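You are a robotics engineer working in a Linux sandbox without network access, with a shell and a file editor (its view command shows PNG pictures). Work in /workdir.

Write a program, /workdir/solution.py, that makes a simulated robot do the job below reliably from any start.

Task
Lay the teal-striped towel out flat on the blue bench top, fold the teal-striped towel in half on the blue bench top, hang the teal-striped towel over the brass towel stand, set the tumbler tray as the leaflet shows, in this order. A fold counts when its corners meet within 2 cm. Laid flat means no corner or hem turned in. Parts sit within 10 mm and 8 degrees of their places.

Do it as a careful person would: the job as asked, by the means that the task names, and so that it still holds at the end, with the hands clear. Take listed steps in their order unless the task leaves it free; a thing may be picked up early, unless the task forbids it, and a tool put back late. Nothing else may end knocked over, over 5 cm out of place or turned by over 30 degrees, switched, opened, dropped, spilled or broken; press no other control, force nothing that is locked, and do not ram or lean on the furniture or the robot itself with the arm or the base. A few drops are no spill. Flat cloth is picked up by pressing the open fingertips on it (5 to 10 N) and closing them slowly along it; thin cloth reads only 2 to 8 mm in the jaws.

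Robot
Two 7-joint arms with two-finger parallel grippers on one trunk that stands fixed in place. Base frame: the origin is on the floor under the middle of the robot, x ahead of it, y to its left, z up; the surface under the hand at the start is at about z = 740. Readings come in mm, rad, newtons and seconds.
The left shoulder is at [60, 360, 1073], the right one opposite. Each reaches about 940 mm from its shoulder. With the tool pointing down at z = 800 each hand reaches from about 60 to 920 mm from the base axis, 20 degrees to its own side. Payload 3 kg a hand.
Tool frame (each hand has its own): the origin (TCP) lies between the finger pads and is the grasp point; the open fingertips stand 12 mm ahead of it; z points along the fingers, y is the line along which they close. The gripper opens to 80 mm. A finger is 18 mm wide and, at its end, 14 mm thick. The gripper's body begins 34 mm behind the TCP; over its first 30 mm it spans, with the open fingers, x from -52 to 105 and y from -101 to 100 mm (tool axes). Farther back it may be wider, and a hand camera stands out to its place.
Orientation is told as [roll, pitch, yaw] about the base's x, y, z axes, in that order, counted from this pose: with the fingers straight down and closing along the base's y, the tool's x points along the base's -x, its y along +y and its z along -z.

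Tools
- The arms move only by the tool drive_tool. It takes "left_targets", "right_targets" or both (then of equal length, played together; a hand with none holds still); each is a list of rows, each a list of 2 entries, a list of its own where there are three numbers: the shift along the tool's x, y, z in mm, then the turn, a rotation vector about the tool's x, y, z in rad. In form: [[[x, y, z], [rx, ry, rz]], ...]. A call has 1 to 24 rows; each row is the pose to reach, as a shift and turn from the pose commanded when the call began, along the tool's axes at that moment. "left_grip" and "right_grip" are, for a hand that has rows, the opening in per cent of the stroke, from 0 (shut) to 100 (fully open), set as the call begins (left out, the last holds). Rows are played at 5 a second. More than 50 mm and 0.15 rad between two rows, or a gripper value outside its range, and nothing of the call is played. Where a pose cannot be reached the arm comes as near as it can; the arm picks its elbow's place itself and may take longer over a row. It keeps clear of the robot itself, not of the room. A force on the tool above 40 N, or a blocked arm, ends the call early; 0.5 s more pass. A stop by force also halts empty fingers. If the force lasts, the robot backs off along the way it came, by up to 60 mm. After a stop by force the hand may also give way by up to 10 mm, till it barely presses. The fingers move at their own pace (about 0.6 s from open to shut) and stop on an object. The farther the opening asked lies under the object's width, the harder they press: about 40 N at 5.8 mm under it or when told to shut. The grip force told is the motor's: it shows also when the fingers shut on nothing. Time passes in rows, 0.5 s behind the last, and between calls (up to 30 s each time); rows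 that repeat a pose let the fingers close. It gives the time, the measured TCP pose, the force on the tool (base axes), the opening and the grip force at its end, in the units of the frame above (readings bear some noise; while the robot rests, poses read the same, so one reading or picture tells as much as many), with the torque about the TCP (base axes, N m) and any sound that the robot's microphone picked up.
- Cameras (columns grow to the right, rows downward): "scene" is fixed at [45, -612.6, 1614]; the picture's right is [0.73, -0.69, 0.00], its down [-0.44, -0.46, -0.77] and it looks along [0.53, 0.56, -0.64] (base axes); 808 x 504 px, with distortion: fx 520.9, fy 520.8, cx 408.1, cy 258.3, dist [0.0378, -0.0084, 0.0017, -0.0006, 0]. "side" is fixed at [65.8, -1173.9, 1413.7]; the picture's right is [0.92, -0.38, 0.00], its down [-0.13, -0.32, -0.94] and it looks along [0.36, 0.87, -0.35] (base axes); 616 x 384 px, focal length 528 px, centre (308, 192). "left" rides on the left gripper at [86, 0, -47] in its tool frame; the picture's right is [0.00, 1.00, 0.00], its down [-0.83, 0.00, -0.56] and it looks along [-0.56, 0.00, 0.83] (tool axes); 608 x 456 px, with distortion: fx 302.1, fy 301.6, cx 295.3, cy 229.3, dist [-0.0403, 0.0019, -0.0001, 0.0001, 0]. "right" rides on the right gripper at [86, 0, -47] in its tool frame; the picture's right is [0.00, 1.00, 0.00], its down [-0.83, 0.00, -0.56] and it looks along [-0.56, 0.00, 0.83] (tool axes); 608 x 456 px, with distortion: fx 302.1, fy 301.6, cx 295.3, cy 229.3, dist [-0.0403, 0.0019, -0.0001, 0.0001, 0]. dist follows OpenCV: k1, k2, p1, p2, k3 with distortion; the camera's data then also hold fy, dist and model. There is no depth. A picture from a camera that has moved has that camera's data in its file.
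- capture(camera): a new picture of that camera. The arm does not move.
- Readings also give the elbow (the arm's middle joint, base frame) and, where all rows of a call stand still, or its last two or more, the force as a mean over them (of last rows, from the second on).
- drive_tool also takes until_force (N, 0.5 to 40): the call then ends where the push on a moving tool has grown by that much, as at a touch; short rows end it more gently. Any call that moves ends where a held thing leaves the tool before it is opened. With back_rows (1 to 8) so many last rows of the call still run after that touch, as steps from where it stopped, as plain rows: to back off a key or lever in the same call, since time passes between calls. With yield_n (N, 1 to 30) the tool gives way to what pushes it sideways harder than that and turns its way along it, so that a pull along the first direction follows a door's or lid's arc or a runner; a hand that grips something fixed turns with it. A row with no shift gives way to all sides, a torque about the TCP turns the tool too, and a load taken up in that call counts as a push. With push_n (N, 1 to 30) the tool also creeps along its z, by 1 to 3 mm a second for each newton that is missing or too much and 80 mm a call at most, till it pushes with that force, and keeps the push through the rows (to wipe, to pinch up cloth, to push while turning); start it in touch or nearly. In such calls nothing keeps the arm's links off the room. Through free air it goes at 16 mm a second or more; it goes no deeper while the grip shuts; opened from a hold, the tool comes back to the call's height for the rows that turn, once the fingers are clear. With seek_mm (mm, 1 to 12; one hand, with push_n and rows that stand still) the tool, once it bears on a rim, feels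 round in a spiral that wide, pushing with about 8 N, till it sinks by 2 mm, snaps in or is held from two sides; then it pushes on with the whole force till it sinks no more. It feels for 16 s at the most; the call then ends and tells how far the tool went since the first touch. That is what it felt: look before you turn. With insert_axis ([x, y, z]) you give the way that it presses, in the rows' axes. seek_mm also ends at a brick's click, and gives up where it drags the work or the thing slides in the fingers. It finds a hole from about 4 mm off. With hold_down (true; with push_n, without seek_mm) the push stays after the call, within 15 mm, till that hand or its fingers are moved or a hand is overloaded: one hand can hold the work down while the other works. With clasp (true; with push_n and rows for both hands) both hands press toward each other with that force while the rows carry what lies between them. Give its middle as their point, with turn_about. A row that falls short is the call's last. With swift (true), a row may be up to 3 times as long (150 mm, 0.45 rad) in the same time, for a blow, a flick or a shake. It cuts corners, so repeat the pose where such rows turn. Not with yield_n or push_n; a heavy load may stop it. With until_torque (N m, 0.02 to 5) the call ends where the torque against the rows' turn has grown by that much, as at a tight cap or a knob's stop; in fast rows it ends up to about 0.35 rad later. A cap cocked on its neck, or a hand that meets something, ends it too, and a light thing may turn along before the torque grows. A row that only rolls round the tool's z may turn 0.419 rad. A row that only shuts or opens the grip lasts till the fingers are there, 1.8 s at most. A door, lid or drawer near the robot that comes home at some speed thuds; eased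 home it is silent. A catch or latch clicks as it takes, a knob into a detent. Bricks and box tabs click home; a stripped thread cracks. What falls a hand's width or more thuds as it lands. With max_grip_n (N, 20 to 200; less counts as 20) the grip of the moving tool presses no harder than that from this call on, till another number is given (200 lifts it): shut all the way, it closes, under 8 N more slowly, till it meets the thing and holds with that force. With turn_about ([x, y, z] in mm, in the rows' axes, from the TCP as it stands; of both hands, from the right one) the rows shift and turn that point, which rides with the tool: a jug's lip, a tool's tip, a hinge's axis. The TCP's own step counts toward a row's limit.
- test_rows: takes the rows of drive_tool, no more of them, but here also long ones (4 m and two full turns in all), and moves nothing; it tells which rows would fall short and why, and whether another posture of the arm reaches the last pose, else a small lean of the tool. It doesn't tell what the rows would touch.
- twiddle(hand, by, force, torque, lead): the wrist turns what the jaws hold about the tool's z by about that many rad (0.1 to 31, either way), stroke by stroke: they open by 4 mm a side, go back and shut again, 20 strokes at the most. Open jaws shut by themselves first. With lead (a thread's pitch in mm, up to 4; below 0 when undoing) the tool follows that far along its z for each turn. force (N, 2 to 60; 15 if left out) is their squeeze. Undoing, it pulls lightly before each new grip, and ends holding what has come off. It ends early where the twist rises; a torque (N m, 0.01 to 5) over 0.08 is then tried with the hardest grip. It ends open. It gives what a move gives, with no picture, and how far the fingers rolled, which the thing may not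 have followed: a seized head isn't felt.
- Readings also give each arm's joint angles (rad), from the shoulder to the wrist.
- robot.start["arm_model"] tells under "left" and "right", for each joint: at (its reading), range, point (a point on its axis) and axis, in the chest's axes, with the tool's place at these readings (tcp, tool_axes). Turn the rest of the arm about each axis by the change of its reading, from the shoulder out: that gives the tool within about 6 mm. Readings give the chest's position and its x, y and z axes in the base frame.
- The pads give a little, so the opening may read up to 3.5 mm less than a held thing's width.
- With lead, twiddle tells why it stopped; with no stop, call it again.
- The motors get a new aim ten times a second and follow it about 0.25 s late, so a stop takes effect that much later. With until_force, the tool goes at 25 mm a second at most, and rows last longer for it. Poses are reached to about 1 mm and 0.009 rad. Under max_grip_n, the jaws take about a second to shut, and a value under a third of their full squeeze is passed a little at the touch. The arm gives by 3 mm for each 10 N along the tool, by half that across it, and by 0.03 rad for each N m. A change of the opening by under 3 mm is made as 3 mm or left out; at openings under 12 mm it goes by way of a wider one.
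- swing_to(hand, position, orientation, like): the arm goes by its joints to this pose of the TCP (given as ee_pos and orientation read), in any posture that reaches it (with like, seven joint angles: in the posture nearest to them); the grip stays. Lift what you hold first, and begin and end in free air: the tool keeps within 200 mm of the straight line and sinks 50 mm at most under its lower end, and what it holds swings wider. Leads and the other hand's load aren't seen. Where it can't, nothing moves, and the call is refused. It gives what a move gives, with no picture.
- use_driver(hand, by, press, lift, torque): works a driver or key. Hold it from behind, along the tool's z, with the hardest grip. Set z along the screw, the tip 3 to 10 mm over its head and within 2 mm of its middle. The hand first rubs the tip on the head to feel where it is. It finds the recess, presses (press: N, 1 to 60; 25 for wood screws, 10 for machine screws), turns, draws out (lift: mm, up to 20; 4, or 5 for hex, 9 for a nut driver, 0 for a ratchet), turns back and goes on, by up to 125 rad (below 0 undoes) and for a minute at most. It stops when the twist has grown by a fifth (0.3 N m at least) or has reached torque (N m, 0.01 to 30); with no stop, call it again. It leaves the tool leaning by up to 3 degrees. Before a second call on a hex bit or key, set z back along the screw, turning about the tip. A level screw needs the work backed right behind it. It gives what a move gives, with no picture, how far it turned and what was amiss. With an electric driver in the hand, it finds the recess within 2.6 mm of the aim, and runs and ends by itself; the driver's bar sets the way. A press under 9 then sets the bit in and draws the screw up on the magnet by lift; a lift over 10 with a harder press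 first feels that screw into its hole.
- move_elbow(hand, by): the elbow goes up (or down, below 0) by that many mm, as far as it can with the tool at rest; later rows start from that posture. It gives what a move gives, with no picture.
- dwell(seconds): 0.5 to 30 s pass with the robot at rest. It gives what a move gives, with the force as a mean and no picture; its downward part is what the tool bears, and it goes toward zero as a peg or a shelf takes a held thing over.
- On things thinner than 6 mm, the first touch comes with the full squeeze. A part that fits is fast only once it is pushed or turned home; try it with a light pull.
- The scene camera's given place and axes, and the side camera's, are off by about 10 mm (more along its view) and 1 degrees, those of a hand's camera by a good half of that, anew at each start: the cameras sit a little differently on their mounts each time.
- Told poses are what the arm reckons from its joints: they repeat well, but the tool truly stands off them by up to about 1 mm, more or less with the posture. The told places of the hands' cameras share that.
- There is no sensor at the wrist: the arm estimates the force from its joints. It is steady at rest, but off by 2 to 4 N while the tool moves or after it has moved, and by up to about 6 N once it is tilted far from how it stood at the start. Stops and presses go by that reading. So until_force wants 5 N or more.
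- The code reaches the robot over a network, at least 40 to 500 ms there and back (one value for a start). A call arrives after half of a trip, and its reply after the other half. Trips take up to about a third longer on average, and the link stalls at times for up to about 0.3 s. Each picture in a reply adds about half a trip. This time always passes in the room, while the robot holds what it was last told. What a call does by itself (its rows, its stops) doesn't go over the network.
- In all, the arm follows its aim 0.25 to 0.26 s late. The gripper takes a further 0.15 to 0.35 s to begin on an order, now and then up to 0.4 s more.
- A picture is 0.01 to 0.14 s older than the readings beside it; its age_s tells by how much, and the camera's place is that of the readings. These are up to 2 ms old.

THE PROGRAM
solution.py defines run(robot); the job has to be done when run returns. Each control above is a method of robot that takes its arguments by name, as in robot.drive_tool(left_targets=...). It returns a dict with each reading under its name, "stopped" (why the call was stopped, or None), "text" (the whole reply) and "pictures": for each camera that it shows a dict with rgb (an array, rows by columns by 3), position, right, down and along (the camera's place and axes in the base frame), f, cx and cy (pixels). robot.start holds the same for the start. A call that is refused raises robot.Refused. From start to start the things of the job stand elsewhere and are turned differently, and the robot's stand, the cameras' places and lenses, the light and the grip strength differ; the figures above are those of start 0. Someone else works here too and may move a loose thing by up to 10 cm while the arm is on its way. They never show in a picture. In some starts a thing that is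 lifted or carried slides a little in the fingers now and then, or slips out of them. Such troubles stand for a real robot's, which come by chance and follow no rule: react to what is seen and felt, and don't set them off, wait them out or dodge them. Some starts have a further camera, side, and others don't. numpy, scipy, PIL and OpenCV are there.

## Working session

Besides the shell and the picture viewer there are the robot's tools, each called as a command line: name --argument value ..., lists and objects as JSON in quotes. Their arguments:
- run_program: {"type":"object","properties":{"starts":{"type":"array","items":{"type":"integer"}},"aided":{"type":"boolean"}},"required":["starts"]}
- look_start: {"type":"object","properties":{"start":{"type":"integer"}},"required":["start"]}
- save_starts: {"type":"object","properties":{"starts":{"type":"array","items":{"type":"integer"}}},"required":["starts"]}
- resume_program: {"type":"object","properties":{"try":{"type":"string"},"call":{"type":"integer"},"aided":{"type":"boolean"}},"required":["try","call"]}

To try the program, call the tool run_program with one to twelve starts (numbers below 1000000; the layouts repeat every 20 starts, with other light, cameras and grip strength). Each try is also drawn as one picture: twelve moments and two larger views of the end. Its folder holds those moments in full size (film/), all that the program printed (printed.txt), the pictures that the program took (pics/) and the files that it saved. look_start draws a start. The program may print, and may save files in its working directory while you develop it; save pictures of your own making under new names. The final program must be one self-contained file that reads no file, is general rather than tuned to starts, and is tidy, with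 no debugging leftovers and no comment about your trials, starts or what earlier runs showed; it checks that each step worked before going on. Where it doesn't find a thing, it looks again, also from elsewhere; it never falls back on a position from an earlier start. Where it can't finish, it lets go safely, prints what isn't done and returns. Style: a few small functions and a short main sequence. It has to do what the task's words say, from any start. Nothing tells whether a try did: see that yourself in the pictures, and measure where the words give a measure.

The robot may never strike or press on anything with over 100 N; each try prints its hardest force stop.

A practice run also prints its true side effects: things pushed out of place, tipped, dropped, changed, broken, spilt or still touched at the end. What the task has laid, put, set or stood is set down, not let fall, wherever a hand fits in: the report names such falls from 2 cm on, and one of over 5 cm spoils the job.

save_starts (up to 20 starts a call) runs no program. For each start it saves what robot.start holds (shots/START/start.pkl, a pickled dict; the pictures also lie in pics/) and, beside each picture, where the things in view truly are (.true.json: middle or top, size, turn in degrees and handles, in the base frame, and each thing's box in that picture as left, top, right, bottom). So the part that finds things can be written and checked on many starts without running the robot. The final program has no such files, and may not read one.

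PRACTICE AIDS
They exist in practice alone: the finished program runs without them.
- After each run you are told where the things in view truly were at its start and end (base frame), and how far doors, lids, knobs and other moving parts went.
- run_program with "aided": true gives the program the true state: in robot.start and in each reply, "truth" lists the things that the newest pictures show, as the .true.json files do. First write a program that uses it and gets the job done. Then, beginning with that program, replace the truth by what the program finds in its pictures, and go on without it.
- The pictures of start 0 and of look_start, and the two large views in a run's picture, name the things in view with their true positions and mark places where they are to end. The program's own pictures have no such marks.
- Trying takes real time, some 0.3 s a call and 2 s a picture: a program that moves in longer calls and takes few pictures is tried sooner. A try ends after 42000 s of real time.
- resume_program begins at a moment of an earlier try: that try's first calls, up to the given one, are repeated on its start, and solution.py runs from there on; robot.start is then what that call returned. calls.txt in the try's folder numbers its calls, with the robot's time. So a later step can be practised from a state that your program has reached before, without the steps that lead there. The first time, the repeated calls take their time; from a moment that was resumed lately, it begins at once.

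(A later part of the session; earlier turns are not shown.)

```bash
cd /workdir && cat src/p3.py src/p4.py | head -c 29000
```

```text
# ------------------------------------------------------------------ the survey

def stand_shape():
    feet = [ring(26, BENCH + 5) + [x, 0, 0] for x in (-RAIL_LENGTH / 2, RAIL_LENGTH / 2)]
    return np.concatenate([stand_points(24) + offset for offset in 9 * np.r_[np.eye(3), -np.eye(3)]] + feet)


def leaflet_shape(half_width):
    across, up = lattice(np.linspace(-half_width, half_width, 30), np.linspace(0, LEAFLET_HEIGHT, 18)).T
    return np.column_stack([up * LEAFLET_SLOPE, across, BENCH + up])


def rack_shape(slots):
    return np.concatenate([outline(40, 36, BENCH + 40), mat_arcs(slots, MAT_RADIUS)])


def tray_shape():
    return lattice(np.linspace(-100, 100, 14), np.linspace(-53, 53, 8), [BENCH + 9])


Thing = namedtuple("Thing", "model yaws shape")
THINGS = {"stand": Thing(stand_model(), range(-15, 16, 3), stand_shape()),
          "tray": Thing(tray_model(), range(0, 180, 10), tray_shape()),
          "rack": Thing(rack_model(SLOTS), range(-90, 90, 10), rack_shape(SLOTS)),
          "green": Thing(glass_model("green"), (0,), glass_points()),
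          "brown": Thing(glass_model("brown"), (0,), glass_points())}

SURVEY = [{"left": [viewpoint([520, 150], 560)], "right": [viewpoint([570, -300], 560)]},
          {"left": [viewpoint([600, 330], 520, 35, 25)], "right": [viewpoint([600, -380], 500, -35, 25)]},
          {"left": [viewpoint([620, 40], 480, -60, 32)], "right": [viewpoint([620, -200], 480, 60, 32)]}]


def bench_spots(cell):
    """Spots of the bench that are not behind the leaflet."""
    spots = lattice(np.arange(cell.front, cell.front + 520, 4), np.arange(-720, 620, 4))
    leaflet = cell.places["leaflet"]
    depth, across = ((spots - leaflet[:2]) @ unit(leaflet[2] + turn) for turn in (0, 90))
    return spots[(depth < 0) | (abs(across) > 220)]


def survey(cell):
    """Look over the bench, calibrate the hand cameras on it and find every thing but the towel."""
    shots = []
    aside = 40 * min(cell.setbacks, 1) * unit(100 * cell.setbacks)
    for paths in [None] + SURVEY:
        if paths:
            cell.move({hand: shifted(paths[hand], *aside) for hand in HANDS}, 80, hold=1)
        shots += [(hand, cell.picture(hand), cell.pose(hand)) for hand in HANDS]
    cell.mounts, points = calibrate([shot[:2] for shot in shots])
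    cell.tints = {hand: bench_tint([View(picture) for _, picture, _ in shots[i::2]])
                  for i, hand in enumerate(HANDS)}
    views = [View(picture, cell.mounts[hand]).classify(cell.tints[hand], pose, 80)
             for hand, picture, pose in shots]
    cell.front = find_front(views[2:4])
    leaflet, half_width = find_leaflet(points, cell.front)
    cell.shapes["leaflet"] = leaflet_shape(half_width)
    cell.note("leaflet", leaflet)
    for name, thing in THINGS.items():
        match = search(views, thing.model, bench_spots(cell), thing.yaws)[0]
        if match.score < 0.3:
            raise Setback("the %s was not found" % name)
        cell.note(name, match.place)
    cell.towel = free_middle(cell)
    return True


def free_middle(cell):
    """The middle of the free part of the bench, beside the stand."""
    return np.array([max(cell.front + 130, 380), cell.places["stand"][1] - 310, 0])


def recheck(cell, view):
    """Follow up loose things that a view shows to have been moved."""
    for name in ("tray", "rack", "green", "brown"):
        thing, place = THINGS[name], cell.places[name]
        if score([view], thing.model.cues, place) < 0.3:
            match = search([view], thing.model, around(place, 120, 4), thing.yaws)[0]
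            if match.score > 0.55:
                cell.note(name, match.place)


def overview(cell, xy, distance=470):
    """The left camera's view of a spot from above, with the right arm and the fingers out of its way."""
    cell.park("right")
    ways = [[viewpoint(xy, distance - less, yaw, tilt, 10)]
            for less in (0, 60) for yaw in (0, -30) for tilt in np.roll((15, 22, 8), cell.setbacks)]
    cell.go("left", ways, 0, "look at the towel")
    cell.relax("left")
    view = cell.look("left")
    recheck(cell, view)
    return view


def peek(cell, hand, xy):
    """A hand camera's close view of a spot, from that hand's side."""
    ways = [[viewpoint(xy, distance, -SIDE[hand] * yaw, 24)] for distance in (300, 380) for yaw in (75, 45, 105, 15)]
    cell.go(hand, ways, 0, "look at the towel")
    return cell.look(hand)


# ------------------------------------------------------------ handling cloth

# A place of the towel to pinch: how it looks, the hand's yaw against the place's, the fingers'
# opening before the pinch, how far the hand moves along the place's x while they shut, and the
# least thickness that they must then hold.
Grasp = namedtuple("Grasp", "model place turn opening drag least", defaults=(36, 0, 1.5))
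# One hand's way as it trails the towel toward its own side: y, height and the hand's pitch.
TRAIL = [(-130, 570, -45), (130, 320, -15), (160, 100, 0)]


def both(place, along, z, gap, left=(0, 0), right=(0, 0)):
    """Poses of both hands, `gap` apart across a place's x, cameras outward, with (roll, pitch)."""
    spots = put([[along, gap / 2, z], [along, -gap / 2, z]], place)
    return np.array([[*spots[0], *left, place[2] - 90], [*spots[1], *right, place[2] + 90]])


def split(waypoints, names=HANDS):
    return dict(zip(names, np.swapaxes(waypoints, 0, 1)))


def held(cell):
    """The place midway between the hands, and the gap between them."""
    left, right = cell.poses()[:, :2]
    return np.array([*(left + right) / 2, wrap(bearing(left - right) - 90)]), np.linalg.norm(left - right)


def path_room(cell, waypoints, opening=20):
    paths = split(between(waypoints, 30))
    return min(cell.clearance(hand, paths[hand], opening, ["tray"]) for hand in HANDS)


def carry(cell, waypoints, step=30, least=1, **options):
    """Move both hands, which must still hold the towel afterwards."""
    touched = cell.move(split(waypoints), step=step, **options)
    if min(map(cell.width, HANDS)) < least:
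        raise Setback("the towel slipped out of the fingers")
    return touched


def approach(hand, place, turn=0, pitch=0):
    """The hand's way down to cloth that lies at a place, ending just over it."""
    height = CLOTH + 9 * abs(np.sin(np.radians(pitch)))
    tips = hand_pose(place, height, wrap(place[2] + turn, MID_YAW[hand]), pitch)
    return np.array([backed_off(tips, distance) for distance in (112, 50, 17)])


def press(cell, hand, shifts, opening, force=7, **options):
    """Keep the fingertips pressed straight down while they move by these shifts. One jolt, as
    they meet something hard, is let pass."""
    pose = cell.pose(hand)
    path = {hand: [shifted(pose, *shift) for shift in shifts]}
    options.update(push_n=force, insert_axis=(-axes_of(pose)[2]).tolist())
    with suppress(Setback):
        return cell.move(path, opening, **options)
    cell.move(path, opening, **options)


def touch_down(cell, hand, way, opening):
    """Follow an approach, slowly at its end, until the fingertips press on what lies there."""
    cell.move({hand: way[1:2]})
    cell.move({hand: way[2:3]}, step=3, until_force=10)
    press(cell, hand, [(0, 0)], opening, hold=2)


def relocate(view, grasp, span):
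    place, fit = locate([view], grasp.model, grasp.place, span, 24)
    if fit < 0.5:
        raise Setback("the towel is not where it was seen")
    return grasp._replace(place=place)


def inward(view, place):
    """The direction from a place at the towel's edge to its bulk."""
    circle = ring(40, CLOTH)
    return unit(bearing(shown([view], "cloth", circle + [*place[:2], 0]) @ circle))


def close_on(cell, hand, way, grasp):
    """Go down to the cloth and shut the fingers along it; tells whether they hold it."""
    drag = grasp.drag * unit(grasp.place[2])
    touch_down(cell, hand, way, grasp.opening)
    press(cell, hand, [drag], 0, step=6, hold=3, max_grip_n=200)
    if cell.width(hand) > grasp.least:
        cell.pinching.add(hand)
        return True
    DEBUG(cell, "missed", hand, cell.pose(hand), grasp.place, cell.width(hand))
    if cell.width(hand) > 1.5:             # too few layers: spread out again what was gathered
        press(cell, hand, [-drag], grasp.opening, step=6, hold=2)
    cell.move({hand: [backed_off(cell.pose(hand), 40)]}, grasp.opening)
    return False


def pinch(cell, hand, grasp, pitches=(0, 10, 20, 30), twists=(0, 20, -20)):
    """Pinch the cloth after a close look at it. A leaning hand takes it farther from its edge;
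    so does one that has missed, which also bears more on its outer finger."""
    misses = 0
    for _ in range(6):
        ways = [approach(hand, grasp.place, grasp.turn + twist, pitch) for twist in twists for pitch in pitches]
        way = cell.go(hand, ways, grasp.opening, "pinch the towel", enough=12)
        view = cell.look(hand)
        expected, grasp = grasp.place, relocate(view, grasp, 30)
        dx, dy, turn = grasp.place - expected
        if np.hypot(dx, dy) < 12 and abs(turn) < 15:
            bulk, (pitch, yaw) = inward(view, grasp.place), way[0, 4:]
            way = shifted(way, *((4 * misses + 7 * ramp(pitch, 10, 30)) * bulk))
            if close_on(cell, hand, way + [dx, dy, 0, 4 * misses * bulk @ unit(yaw + 90), 0, turn], grasp):
                return
            misses += 1
    raise Setback("the fingers did not catch the towel")


def slide(cell, hand, strokes, opening, force=7, step=12, turns=(0, -25, 25, -65, 65, -105, 105), over=()):
    """Press the fingertips on something flat and draw them along the first stroke that has room."""
    def way(stroke, turn, pitch):
        downs = [approach(hand, [*spot, MID_YAW[hand]], turn, pitch) for spot in stroke]
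        return np.array([*downs[0], *(down[-1] for down in downs[1:]), downs[-1][0]])

    ways = [way(stroke, turn, pitch) for stroke in strokes for turn in turns for pitch in (0, 15, 30, 42)]
    way = cell.go(hand, ways, opening, "slide it", over, 10)
    touch_down(cell, hand, way, opening)
    press(cell, hand, (way[3:-1] - way[2])[:, :2], opening, force, step=step)
    cell.move({hand: way[-1:]})


def pinch_loose(cell, hand, grasp):
    """Pinch cloth that lies loosely, along either thread; if the hand has no room, draw the cloth clear."""
    for _ in range(3):
        with suppress(OutOfReach):
            return pinch(cell, hand, grasp, twists=(0, 90, -90, 20, -20, 70, -70))
        shift = 50 * unit(bearing(free_middle(cell) + [40, 0, 0] - grasp.place))
        spots = put([[along, 0, 0] for along in range(0, 126, 25)], grasp.place)[:, :2]
        slide(cell, hand, [(spot, spot + shift) for spot in spots], 0)
        grasp = grasp._replace(place=grasp.place + [*shift, 0])
    raise Setback("there is no room to pinch the towel")


def release(cell, outward, names=HANDS):
    """Let go of corners so that they fall outward, and rise."""
    away = shifted(cell.poses(names), *(22 * outward))
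    cell.pinching -= set(names)
    with suppress(OutOfReach):
        cell.move(split([away], names), 44, step=5)
        cell.move(split([shifted(away, dz=35)], names))


def trail(cell, hand):
    """Let the towel hang from one hand and lay it across the bench, its lowest corner first."""
    side, cell.towel = SIDE[hand], free_middle(cell)
    cell.park(OTHER[hand])
    way = [hand_pose(cell.towel[:2] + [0, side * y], BENCH + z, -90 * side, pitch) for y, z, pitch in TRAIL]
    if cell.pose(hand)[2] < BENCH + 90:
        cell.move({hand: [backed_off(cell.pose(hand), 90)]})
    cell.move({hand: cell.route(hand, way) or way[:1]}, step=30, hold=4)
    cell.move({hand: way[1:]}, step=20)


def put_down(cell, names):
    """Lower the cloth in these hands to the bench and let go of it."""
    poses = cell.poses(names)
    poses[:, 2] = CLOTH + 28
    cell.move(split([poses], names), step=5, until_force=8)
    release(cell, -unit(0), names)


def lay_down(cell):
    """After a setback: lay what the hands still hold of the towel on the free part of the bench."""
    names = [hand for hand in HANDS if hand in cell.pinching and cell.width(hand) > 1]
    if not names:
        return
    heights = cell.poses(names)[:, 2] - BENCH
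    if heights.max() > 120 and len(names) == 1:
        trail(cell, names[0])
    elif heights.max() > 120:
        cell.towel, gap = free_middle(cell), min(held(cell)[1], 300)
        cell.move(split([shifted(cell.poses(), dz=max(400 - heights.min(), 0)),
                         both(cell.towel, 120, BENCH + 400, gap), both(cell.towel, -30, BENCH + 100, gap)]), step=25)
    put_down(cell, names)


# ------------------------------------------------------------ laying it flat

# The towel's own frame has x across it and y along it. Its corners by their signs:
CORNERS = NEAR_LEFT, NEAR_RIGHT, FAR_LEFT, FAR_RIGHT = (-1, 1), (-1, -1), (1, 1), (1, -1)
HALF_TOWEL = np.array([TOWEL_WIDTH, TOWEL_LENGTH]) / 2
BLUNT = 12                                 # a corner that lacks more of its tip is turned in
# The hands' way as they lay the towel down toward the robot: x in its frame, z and their lean back.
LAY = [(185, 1030, 20), (145, 1002, 20), (20, 885, 10), (-75, 800, 0), (-103, 772, 0)]
# The opened fingers' shifts after that, which brush the edge flat: in x, inward and in z.
SWEEP = [(-25, 4, -8), (-52, 7, -10), (-28, 7, 35)]


def side_of(corner):
    return -corner[0] * corner[1]


def find_corner(view, make_model, corner, middle, span=240):
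    """The best match for one corner of a towel that lies round a spot, if possible with its hem aside."""
    guess = np.array([*(middle[:2] + [0, 100 * corner[1]]), -90 * corner[1] - 12])
    for turn in (32, 80):
        match = locate([view], make_model(side_of(corner)), guess, span, turn)
        if match.score > 0.6:
            break
    return match


def slack(spots):
    """For each corner and each other one, the shift away from it that a flat towel calls for."""
    flat = np.array(CORNERS) * (HALF_TOWEL - INSET)
    spans = spots[:, None] - spots
    lengths = np.linalg.norm(spans, axis=2)
    short = np.maximum(np.linalg.norm(flat[:, None] - flat, axis=2) - lengths, 0)
    return spans * (short / np.maximum(lengths, 1))[..., None]


def bluntness(view, place, side):
    """How much is missing from the tip of a corner that ought to be square."""
    ticks = np.arange(-18, 60, 1.5)
    points = put(patch(side, ticks, ticks), place)
    mask = (shown([view], "cloth", points) > 0.5).reshape(len(ticks), -1)
    parts = cv2.connectedComponents(cv2.morphologyEx(mask.astype(np.uint8), cv2.MORPH_CLOSE, None))[1].ravel()
    cloth = points[parts == np.bincount(parts, mask.ravel()).argmax(), :2]
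    u, v = (cloth @ -unit(place[2] + turn + np.arange(-20, 21, 4)) for turn in (0, 90 * side))
    return (u.max(0) + v.max(0) - (u + v).max(0)).min()


def bench_room(cell, places, without=()):
    """How far the flat towel, at each place, keeps from the things on the bench and from its edge."""
    points = cell.obstacles(without)
    offsets = points[None, points[:, 2] < BENCH + 45, :2] - places[:, None, :2]
    local = np.stack([(offsets * unit(places[:, 2] + turn).T[:, None]).sum(-1) for turn in (0, 90)], -1)
    to_edge = put(outline(*HALF_TOWEL, 0, 2), places)[..., 0].min(1) - cell.front
    return np.minimum(box_distance(local, -HALF_TOWEL, HALF_TOWEL).min(1), to_edge)


def lay_path(cell, place, gap=434):
    """The left hand leans away from the rail, the right one from its own shoulder, as far as needed."""
    left, right = both(place, LAY[-1][0], 0, gap)[:, :2]
    left_pitch = np.interp(cell.places["stand"][1] - left[1], [75, 92, 112, 132], [45, 35, 20, 0])
    right_pitch = np.interp(np.linalg.norm(right - SHOULDER["right"][:2]), [250, 320], [30, 0])
    return [both(place, along, z, gap, (lean, left_pitch), (-lean, right_pitch)) for along, z, lean in LAY]


def sweep_path(poses):
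    left, right = poses
    return [np.array([shifted(left, dx, -dy, dz), shifted(right, dx, dy, dz)]) for dx, dy, dz in SWEEP]


def plan_flat(cell, lift):
    """The place to lay the towel, between the stand and the other things. After a lift by its
    diagonal, the end next to the stand must leave room for a hand."""
    def path(place):
        poses = lay_path(cell, place)
        return poses + (sweep_path(poses[-1]) if lift == "edge" else [shifted(poses[-1], -22, 0, dz) for dz in (0, 35)])
    beside = cell.places["stand"][1] - TOWEL_LENGTH / 2
    places = lattice(cell.front + np.arange(170, 275, 10), beside - np.arange(50, 150, 5), [0])
    cramp = np.linalg.norm(places[:, :2] - [130, 220] - SHOULDER["right"][:2], axis=1)
    merit = (0.5 * np.minimum(bench_room(cell, places), 25) + np.minimum(bench_room(cell, places, ["tray"]), 15)
             + 0.2 * np.minimum(cramp, 290) - 0.05 * places[:, 0] - 0.05 * abs(places[:, 1] - beside + 90)
             - (lift == "diagonal") * 5 * np.maximum(places[:, 1] - beside + 85, 0))
    return choose(places[np.argsort(-merit)], lambda place: path_room(cell, path(place)),
                  lambda place: cell.reaches(split(path(place))), "lay the towel out", enough=8)


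def bare_right_corner(cell, spot):
    """The grasp at the towel's right corner, which is drawn out if pleats lie on it."""
    for tries_left in (2, 1, 0):
        view = peek(cell, "right", spot)
        place, fit = find_corner(view, tip_model, NEAR_RIGHT, spot[:2] + [0, 140], 160)
        if fit < 0.5:
            raise Setback("the towel's second corner does not show")
        tip = put(patch(-1, [18], [1]), place)[0, :2]
        spot = np.maximum(tip + 45 * unit(place[2] + 90), [cell.front + 12, -np.inf])
        if not tries_left or score([view], [stripe_cue(-1, (20, 28, 36, 44))], place) > 0.25:
            return Grasp(tip_model(-1), place, 0)
        slide(cell, "right", [(tip, spot)], 0, turns=place[2] - MID_YAW["right"] + np.array([-90, -65, 90, 0]))


def take_near_edge(cell, view, middle):
    """Pinch the left corner and draw it aside, out of the right hand's way; pinch the right corner."""
    left, right = (find_corner(view, tip_model, corner, middle) for corner in (NEAR_LEFT, NEAR_RIGHT))
    if left.score < 0.5:
        raise Setback("no corner of the towel shows")
    pinch_loose(cell, "left", Grasp(tip_model(1), left.place, 0))
    y = cell.places["stand"][1] - 145
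    apart = right.score > 0.6 and np.linalg.norm((right.place - left.place)[:2]) > 60
    other = right.place if apart else np.array([cell.front + 100, y - 300])
    x = max(left.place[0], 340, other[0] + np.sqrt(max(250 ** 2 - (y - other[1]) ** 2, 0)))
    cell.move({"left": [backed_off(cell.pose("left"), 40), hand_pose([x, y], BENCH + 90, -90)]}, step=25)
    pinch(cell, "right", bare_right_corner(cell, other))


def spread(cell, place):
    """Lift the towel by the two ends in the hands, stretch it and lay it down at a place."""
    clear = np.array([backed_off(pose, 60) for pose in cell.poses()])
    high = np.array([[np.clip(x, 380, 680), min(y, cell.places["stand"][1] - 150), max(z, BENCH + 280), *turn]
                     for x, y, z, *turn in clear])
    carry(cell, [clear, high, both(place, 100, BENCH + 380, np.clip(held(cell)[1], 250, 390))])
    taut = carry(cell, [both(place, 100, BENCH + 380, 442)], step=5, until_force=10)
    if held(cell)[1] < 400:
        raise Setback("the hands hold too short a piece of the towel")
    path = lay_path(cell, place, held(cell)[1] - 10 * taut - 4)
    carry(cell, path[:1], hold=2)
    carry(cell, path[1:], step=20)


def sweep_off(cell):
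    """Let go of an edge that was pinched from its far side, and would stay turned in."""
    poses = cell.poses()
    *brush, up = sweep_path(poses)
    cell.move(split([poses]), max(map(cell.width, HANDS)) + 12, hold=2)
    cell.pinching.clear()
    cell.move(split(brush), step=6)
    cell.move(split([up]), 44)


def end_grasp(place, turn=0):
    return Grasp(end_model(), place, turn, 44)


def take_any_end(cell, view):
    """Pinch whatever sticks out of the heap; tells with which hand."""
    for place, fit in search([view], end_model(), bench_spots(cell)[::3], range(0, 360, 20), 4):
        hand = "left" if place[1] > 60 else "right"
        if fit > 0.5:
            with suppress(Setback):
                cell.park(OTHER[hand])
                pinch(cell, hand, end_grasp(place, wrap(place[2], MID_YAW[hand], 180) - place[2]))
                return hand
    raise Setback("no end of the towel could be taken")


def take_lowest_corner(cell, hand):
    """Trail the towel from the other hand, and pinch the corner that hung lowest."""
    trail(cell, OTHER[hand])
    guess = np.array([*(cell.towel[:2] + [0, 110 * SIDE[hand]]), -90 * SIDE[hand]])
    place, fit = locate([peek(cell, hand, guess)], end_model(), guess, 150, 60)
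    if fit < 0.5:
        raise Setback("the towel's end does not show")
    pinch_loose(cell, hand, end_grasp(place))


def take_diagonal(cell, view):
    """Get two opposite corners of any heap into the hands. Spread by them, the towel bares a long edge."""
    hand = take_any_end(cell, view)
    take_lowest_corner(cell, OTHER[hand])
    put_down(cell, [hand])
    take_lowest_corner(cell, hand)


def stripe_shown(view, place, side):
    """How many pixels show of the broad stripe that begins near a corner."""
    parts = cv2.connectedComponents((view.maps["teal"] > 0.5).astype(np.uint8))[1]
    pixels = view.pixels(put(patch(side, range(56, 84, 3)), place))
    columns, rows = np.clip(pixels, 0, np.flip(parts.shape) - 1).astype(int).T
    return max((np.sum(parts == part) for part in set(parts[rows, columns]) - {0}), default=0)


def find_long_edge(cell, view):
    """The left and right grasp at a long edge with an open corner, if there is one. The more of
    a corner's broad stripe shows, the less lies on top of it."""
    edges = []
    for side, ahead in itertools.product((1, -1), (-90, 90)):
        for place, fit in search([view], corner_model(side, 2.2), bench_spots(cell), ahead + np.arange(-54, 55, 6), 2):
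            guess = put([[TOWEL_LENGTH - 2 * INSET - 10, 0, place[2] + 180]], place)[0]
            corner, end = (locate([view], model, guess, 120, 48) for model in (corner_model(-side, 2.2), end_model()))
            cloth = shown([view], "cloth", rod([*place[:2], CLOTH], [*end.place[:2], CLOTH], 30)).mean()
            DEBUG(cell, "edge", side, place, "%.2f %.2f %.2f %.2f" % (fit, corner.score, end.score, cloth), stripe_shown(view, place, side), stripe_shown(view, corner.place, -side))
            if min(fit, end.score, cloth) > 0.55:
                square = corner.score > 0.7
                second = Grasp(tip_model(-side), corner.place, 0) if square else end_grasp(end.place)
                stripes = (fit * stripe_shown(view, place, side)
                           + square * corner.score * stripe_shown(view, corner.place, -side))
                edges.append((stripes, [Grasp(tip_model(side), place, 0), second][::-np.sign(ahead)]))
    return max(edges, key=lambda edge: edge[0])[1] if edges else None


def untuck(cell, spots, index, size):
    """Stroke the towel inward beside a corner that is turned under, so that it rolls out, and back."""
    inward = unit(cell.towel[2] + bearing(-np.array(CORNERS[index])))
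    tip = spots[index ^ 1] + spots[index ^ 2] - spots[index ^ 3] - INSET * np.sqrt(2) * inward
    starts = [tip + (1.5 * size + extra) * inward for extra in (38, 60, 90)]
    slide(cell, HANDS[index % 2], [(start, start + (2 * size + 25) * inward, start) for start in starts], 0)


def smooth(cell, hand, spot, pull):
    """Draw a corner outward until the ridge behind it is gone, pressing as near it as there is room."""
    shift, along = pull * (1 + 6 / np.linalg.norm(pull)), unit(bearing(pull))
    shift[0] = max(shift[0], cell.front + 15 - spot[0])
    aside = unit(wrap(bearing(pull) + 90, bearing(cell.towel[:2] - spot), 180))
    starts = [spot + off * aside - back * along for off in (0, 25, 50, 80) for back in (0, 15, 30, 60)]
    slide(cell, hand, [(start, start + shift) for start in starts], 0)


def slide_clear(cell, place):
    """Draw the flat towel off what it lies on, as far as the stand allows; tells whether it did."""
    shifts = lattice(range(-20, 21, 5), range(0, 81, 5), [0])
    room = bench_room(cell, place + shifts)
    free = bench_room(cell, place + shifts, set(cell.bodies) - {"stand"}) > 6
    best = np.argmax(np.minimum(room, 6) - 0.05 * np.linalg.norm(shifts, axis=1) + 100 * free)
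    needed = bench_room(cell, place[None])[0] < min(-4, room[best] - 12)
    if needed:
        spots = put([[0, along, 0] for along in (215, 190, 160)], place)[:, :2]
        slide(cell, "left", [(spot, spot + shifts[best, :2]) for spot in spots], 70)
    return needed


def touch_up(cell, spots, blunt):
    """Tells whether an outspread towel lies quite flat and free; if not, mends its worst flaw."""
    cell.towel = np.array([*spots.mean(0), bearing(np.array(CORNERS)[:, 1] @ spots) - 90])
    short = np.linalg.norm(slack(spots), axis=2)
    pulls = slack(spots)[range(4), short.argmax(1)]
    overhang = cell.front + INSET - 2 - spots[:2, 0]
    if overhang.max() > 0:
        worst = overhang.argmax()
        return smooth(cell, HANDS[worst], spots[worst + 2], np.array([overhang[worst] + 12, 0]))
    worst = blunt.argmax()
    if blunt[worst] > BLUNT:
        return untuck(cell, spots, worst, max(blunt[worst], short[worst].max()))
    if short.max() < 10:
        return not slide_clear(cell, cell.towel)
    room = np.linalg.norm(cell.obstacles()[:, None, :2] - spots - pulls, axis=2).min(0)
    merit = short.sum(1) + np.minimum(room, 50) - [0, 0, 5, 5] - 1000 * (short.max(1) < 10)
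    worst = merit.argmax()
    return smooth(cell, HANDS[worst % 2], spots[worst], pulls[worst])


def lay_anew(cell, view):
    """Lift the towel and lay it down: an untouched heap by its two near corners, any other by a
    long edge or, if none shows or that has not helped, by a diagonal."""
    untouched = not cell.lifts and cell.setbacks < 2
    edge = not untouched and cell.lifts[-2:] != ["edge", "edge"] and find_long_edge(cell, view)
    lift = "corners" if untouched else "edge" if edge else "diagonal"
    place, cell.touch_ups = plan_flat(cell, lift), 0
    if untouched:
        take_near_edge(cell, view, cell.towel)
    cell.lifts.append(lift)
    if lift == "diagonal":
        take_diagonal(cell, view)
    for hand, grasp in zip(HANDS, edge or ()):
        pinch_loose(cell, hand, grasp)
    cell.towel = place
    spread(cell, place)
    return sweep_off(cell) if edge else release(cell, -unit(0))


def flat_step(cell):
    """Tells whether the towel lies flat; if not, does the next thing toward that."""
    view = overview(cell, cell.towel)
    places, fits = map(np.array, zip(*(find_corner(view, corner_model, corner, cell.towel) for corner in CORNERS)))
    short = np.linalg.norm(slack(places[:, :2]), axis=2)
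    DEBUG(cell, 'flat', np.round(fits, 2).tolist(), short.max(1), places[:, :2].ravel())
    if fits.min() > 0.45 and short.max() < (90 if cell.touch_ups < 6 else 10):
        blunt = np.array([bluntness(view, place, side_of(corner)) for place, corner in zip(places, CORNERS)])
        DEBUG(cell, 'blunt', blunt)
        edge_turned_under = max(short[0, 2], short[1, 3]) > 30 + 2 * blunt.max()
        if not edge_turned_under:
            cell.touch_ups += 1
            with suppress(OutOfReach):
                return touch_up(cell, places[:, :2], blunt)
    return lay_anew(cell, view)
```

```bash
cd /workdir && cat src/p3.py src/p4.py | tail -c +29001; cat src/p5.py
```

```text
# ---------------------------------------------------------------- folding it

HEM_GAP = TOWEL_WIDTH - 2 * INSET
# The hands' way as they lift the hem: the shares of their shift and turn, least x, z, the share of their lean.
TURN = [(0, 0.1, 400, 850, 0.7), (0.1, 0.3, 430, 910, 0), (0.6, 0.6, 430, 1170, 0), (1, 1, 430, 1235, 0)]
# The hands' way (x from the lower hem, z) as they lay the towel away from the robot and fold it back.
FOLD = [(-45, 1235), (-40, 1212), (50, 1186), (100, 1146), (280, 980)]
FOLD_BACK = [(215, 930), (115, 860)]
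FOLD_END = [(56, 800), (32, 774)]
OVERLAP = np.array([-4, 1, -1.4])          # the upper layer has the longer way round the rail
GIVE_WAY = np.array([6, 20, 45, -18, 0, 0])  # the left hand leans out of the right arm's way


def find_hem(cell):
    """The grasps at the two corners of the flat towel's right hem."""
    guess = put([[0, -160, 0]], cell.towel)[0]
    view = overview(cell, guess, 420)
    near, far = (find_corner(view, corner_model, corner, guess, 200) for corner in (NEAR_RIGHT, FAR_RIGHT))
    if min(near.score, far.score) < 0.45 or abs(np.linalg.norm(near.place[:2] - far.place[:2]) - HEM_GAP) > 45:
        raise Setback("the towel's hem was not found")
    yaw = bearing(far.place - near.place)
    cell.towel = np.array([*(near.place + far.place)[:2] / 2 + (HALF_TOWEL[1] - INSET) * unit(yaw + 90), yaw])
    return Grasp(corner_model(-1), near.place, -90, drag=16), Grasp(corner_model(1), far.place, 90)


def hem_shift(cell, near, far):
    """The least slide of the towel that gives both hands room at its hem; None if it needs none."""
    def room(shift):
        left = approach("left", near.place + shift, near.turn)
        right = approach("right", far.place + shift, far.turn, 10)
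        return min(cell.clearance("left", [*left, left[-1] + GIVE_WAY], near.opening),
                   cell.clearance("right", right, far.opening))
    back = np.linspace(0, np.clip(near.place[0] - cell.front - 15, 0, 120), 9)
    shifts = lattice(-back, range(0, 221, 20), [0])
    rooms = np.array([room(shift) for shift in shifts])
    best = np.argmax(np.minimum(rooms, 25) - 0.02 * np.linalg.norm(shifts, axis=1))
    return shifts[best, :2] if rooms[0] < min(12, rooms[best] - 5) else None


def turn_path(cell, place):
    """Lift the towel by its hem and turn it until the hem faces the robot."""
    start, end = held(cell)[0], np.array([*put([[FOLD[0][0], 0, 0]], place)[0, :2], place[2]])
    leans = cell.poses()[:, 3:5]
    waypoints = []
    for moved, turned, least_x, z, lean in TURN:
        middle = start + (end - start) * [moved, moved, turned]
        middle[0] = max(middle[0], least_x)
        waypoints.append(both(middle, 0, z, HEM_GAP - 12, *leans * lean))
    return waypoints + fold_path(place)[:1]


def fold_path(place, steps=FOLD):
    return [both(place, along, z, HEM_GAP - 5) for along, z in steps]


def plan_fold(cell):
    """The place for the middle of the lower hem, with room to pinch the crease later."""
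    def path(place):
        return fold_path(place, FOLD + FOLD_BACK + [(10, BENCH + 30), (220, BENCH + 20)])
    places = lattice(max(cell.front + 30, 280) + np.arange(0, 81, 20),
                     cell.places["stand"][1] - np.array([295, 275, 315, 335]), [0])
    return choose(places, lambda place: path_room(cell, path(place), 66),
                  lambda place: cell.reaches(split(turn_path(cell, place) + fold_path(place))), "fold the towel")


def hem_corners(views, hem, span):
    """The grasps at the left and right corner of a hem that faces the robot, each from its own view."""
    guesses = put([[INSET, HEM_GAP / 2, hem[2]], [INSET, -HEM_GAP / 2, hem[2]]], hem)
    return [relocate(view, Grasp(corner_model(side), guess, 90 * side), span)
            for view, side, guess in zip(views, (-1, 1), guesses)]


def spots_of(grasps):
    return np.array([grasp.place[:2] for grasp in grasps])


def hem_place(grasps):
    left, right = spots_of(grasps)
    yaw = bearing(left - right) - 90
    return np.array([*((left + right) / 2 - INSET * unit(yaw)), yaw])


def lay_lower_half(cell):
    """Lay the lower half of the held towel down, anew if its hem is not straight; gives its corners."""
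    for _ in range(3):
        hem = plan_fold(cell)
        carry(cell, turn_path(cell, hem), hold=4)
        carry(cell, fold_path(hem), step=42)
        cell.raise_elbow("left")
        carry(cell, fold_path(hem, FOLD_BACK), step=20)
        views = [cell.look(hand) for hand in HANDS]
        with suppress(Setback):
            lower = hem_corners(views, hem, 60)
            blunt = [bluntness(view, grasp.place, side) for view, grasp, side in zip(views, lower, (-1, 1))]
            gap = np.linalg.norm(np.subtract(*spots_of(lower)))
            DEBUG(cell, "lower", hem, hem_place(lower), np.array(blunt), gap.round())
            if max(blunt) < BLUNT and abs(gap - HEM_GAP) < 15:
                return lower
    raise Setback("a corner of the hem stays turned in")


def fold_over(cell):
    """Fold the held hem onto the other, whose corners are noted before they get covered."""
    cell.lower_corners = None
    lower = lay_lower_half(cell)
    cell.towel = hem_place(lower)
    carry(cell, fold_path(cell.towel + OVERLAP, FOLD_END), step=15)
    cell.lower_corners = spots_of(lower)
    release(cell, -unit(cell.towel[2]))


def upper_corners(cell):
    """A view of the folded towel, and the grasps at its two upper corners."""
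    view = overview(cell, put([[100, 0, 0]], cell.towel)[0], 380 + 40 * (cell.setbacks % 3))
    return view, hem_corners([view, view], cell.towel, 120)


def check_fold(cell):
    """Tells whether the corners of the fold meet; if not, folds it anew."""
    upper = upper_corners(cell)[1]
    DEBUG(cell, "fold error", (spots_of(upper) - cell.lower_corners).ravel(), cell.towel)
    if np.linalg.norm(spots_of(upper) - cell.lower_corners, axis=1).max() < 15:
        return True
    for hand, grasp in zip(HANDS, upper):
        pinch(cell, hand, grasp)
    return fold_over(cell)


def fold_step(cell):
    """Tells whether the towel lies folded hem to hem; if not, does the next thing toward that."""
    if cell.lower_corners is not None:
        return check_fold(cell)
    near, far = find_hem(cell)
    shift = hem_shift(cell, near, far)
    if shift is not None:
        spot = put([[0, -110, 0]], cell.towel)[0, :2]
        cell.towel = cell.towel + [*shift, 0]
        return slide(cell, "left", [(spot, spot + shift)], 70)
    pinch(cell, "left", near, (0, 10))
    cell.move({"left": [cell.pose("left") + GIVE_WAY]})
    cell.raise_elbow("left")
    pinch(cell, "right", far, (10, 0, 20))
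    return fold_over(cell)


# ---------------------------------------------------------------- hanging it

# The cloth's way over the rail: how far on its near side (-y), z, the turn against the rail and
# the share of the left hand's lean.
DRAPE = [(140, 1180, 0, 0), (-36, 1180, 5, 0), (-36, 1090, 5, 0), (-16, 1018, 0, 0.15),
         (20, 1006, 0, 0.4), (48, 976, 0, 0.75), (54, 938, 0, 1)]
ROLLS = (75,)


def drape_path(cell, gap, lean, roll):
    """Poses in which the cloth leaves both hands' fingertips along one line. At a far stand
    the hands lean away from the robot, for reach."""
    stand = cell.places["stand"]
    far = ramp(stand[0], 560, 710)
    waypoints = []
    for aside, z, turn, share in DRAPE:
        place = put([[-15 * far, -aside, stand[2] - 90 + turn]], stand)[0]
        poses = both(place, 0, z, gap, (-lean * share, far * (20 - 10 * share)), (roll, 0))
        poses[1, 5] -= 20 * far
        waypoints.append(np.array([backed_off(pose, 20) for pose in poses]))
    return waypoints


def hang_path(cell, lean, roll):
    """Lift the towel by its crease, turn it along the rail, drape it and draw back."""
    start, gap = held(cell)
    drape = drape_path(cell, gap - 4, lean, roll)
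    lift = both(start, -30, 950, gap - 2)
    end = np.array([*drape[0][:, :2].mean(0), -90])
    turn = [both(start + (end - start) * [1, moved, turned], -20, z, gap - 4, *drape[0][:, 3:5] * turned)
            for moved, turned, z in ((0.2, 0.3, 1100), (0.5, 0.65, 1170))]
    return [lift] + turn + drape + [np.array([backed_off(pose, 70) for pose in drape[-1]])]


def hangs(cell):
    """Whether the towel covers the rail and none of it lies on the bench beside the stand."""
    stand = cell.places["stand"]
    view = overview(cell, stand, 560)
    on, off = lattice(range(-100, 101, 20), [0], [RAIL + 10]), lattice(range(-120, 121, 20), (-130, -90, 90), [CLOTH])
    DEBUG(cell, "hangs %.2f" % score([view], [("cloth", on, off)], stand))
    return score([view], [("cloth", on, off)], stand) > 0.7


def hang_step(cell):
    """Take the folded towel by its crease, drape it over the rail and tell whether it hangs there."""
    view, upper = upper_corners(cell)
    cell.towel = hem = hem_place(upper)
    for hand, side in SIDE.items():
        place = put([[TOWEL_LENGTH / 2 - CREASE_INSET, side * HEM_GAP / 2, hem[2] + 180]], hem)[0]
        pinch(cell, hand, relocate(view, Grasp(crease_model(side), place, 90 * side, 66, 26, 6.5), 40))
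    paths = [hang_path(cell, lean, roll) for roll in ROLLS for lean in (32, 42, 24)]
    path = choose(paths, lambda path: np.inf, lambda path: cell.reaches(split(path)), "hang the towel")
    carry(cell, path[:4], least=5, hold=3)
    DEBUG(cell, "carried", cell.width("left"), cell.width("right"), cell.pose("right"))
    carry(cell, path[4:5], step=20, least=5, hold=4)
    carry(cell, path[5:-1], step=20)
    cell.move(split(path[-2:-1]), 40, hold=4)
    cell.pinching.clear()
    cell.move(split(path[-1:]), step=15)
    return hangs(cell)
```

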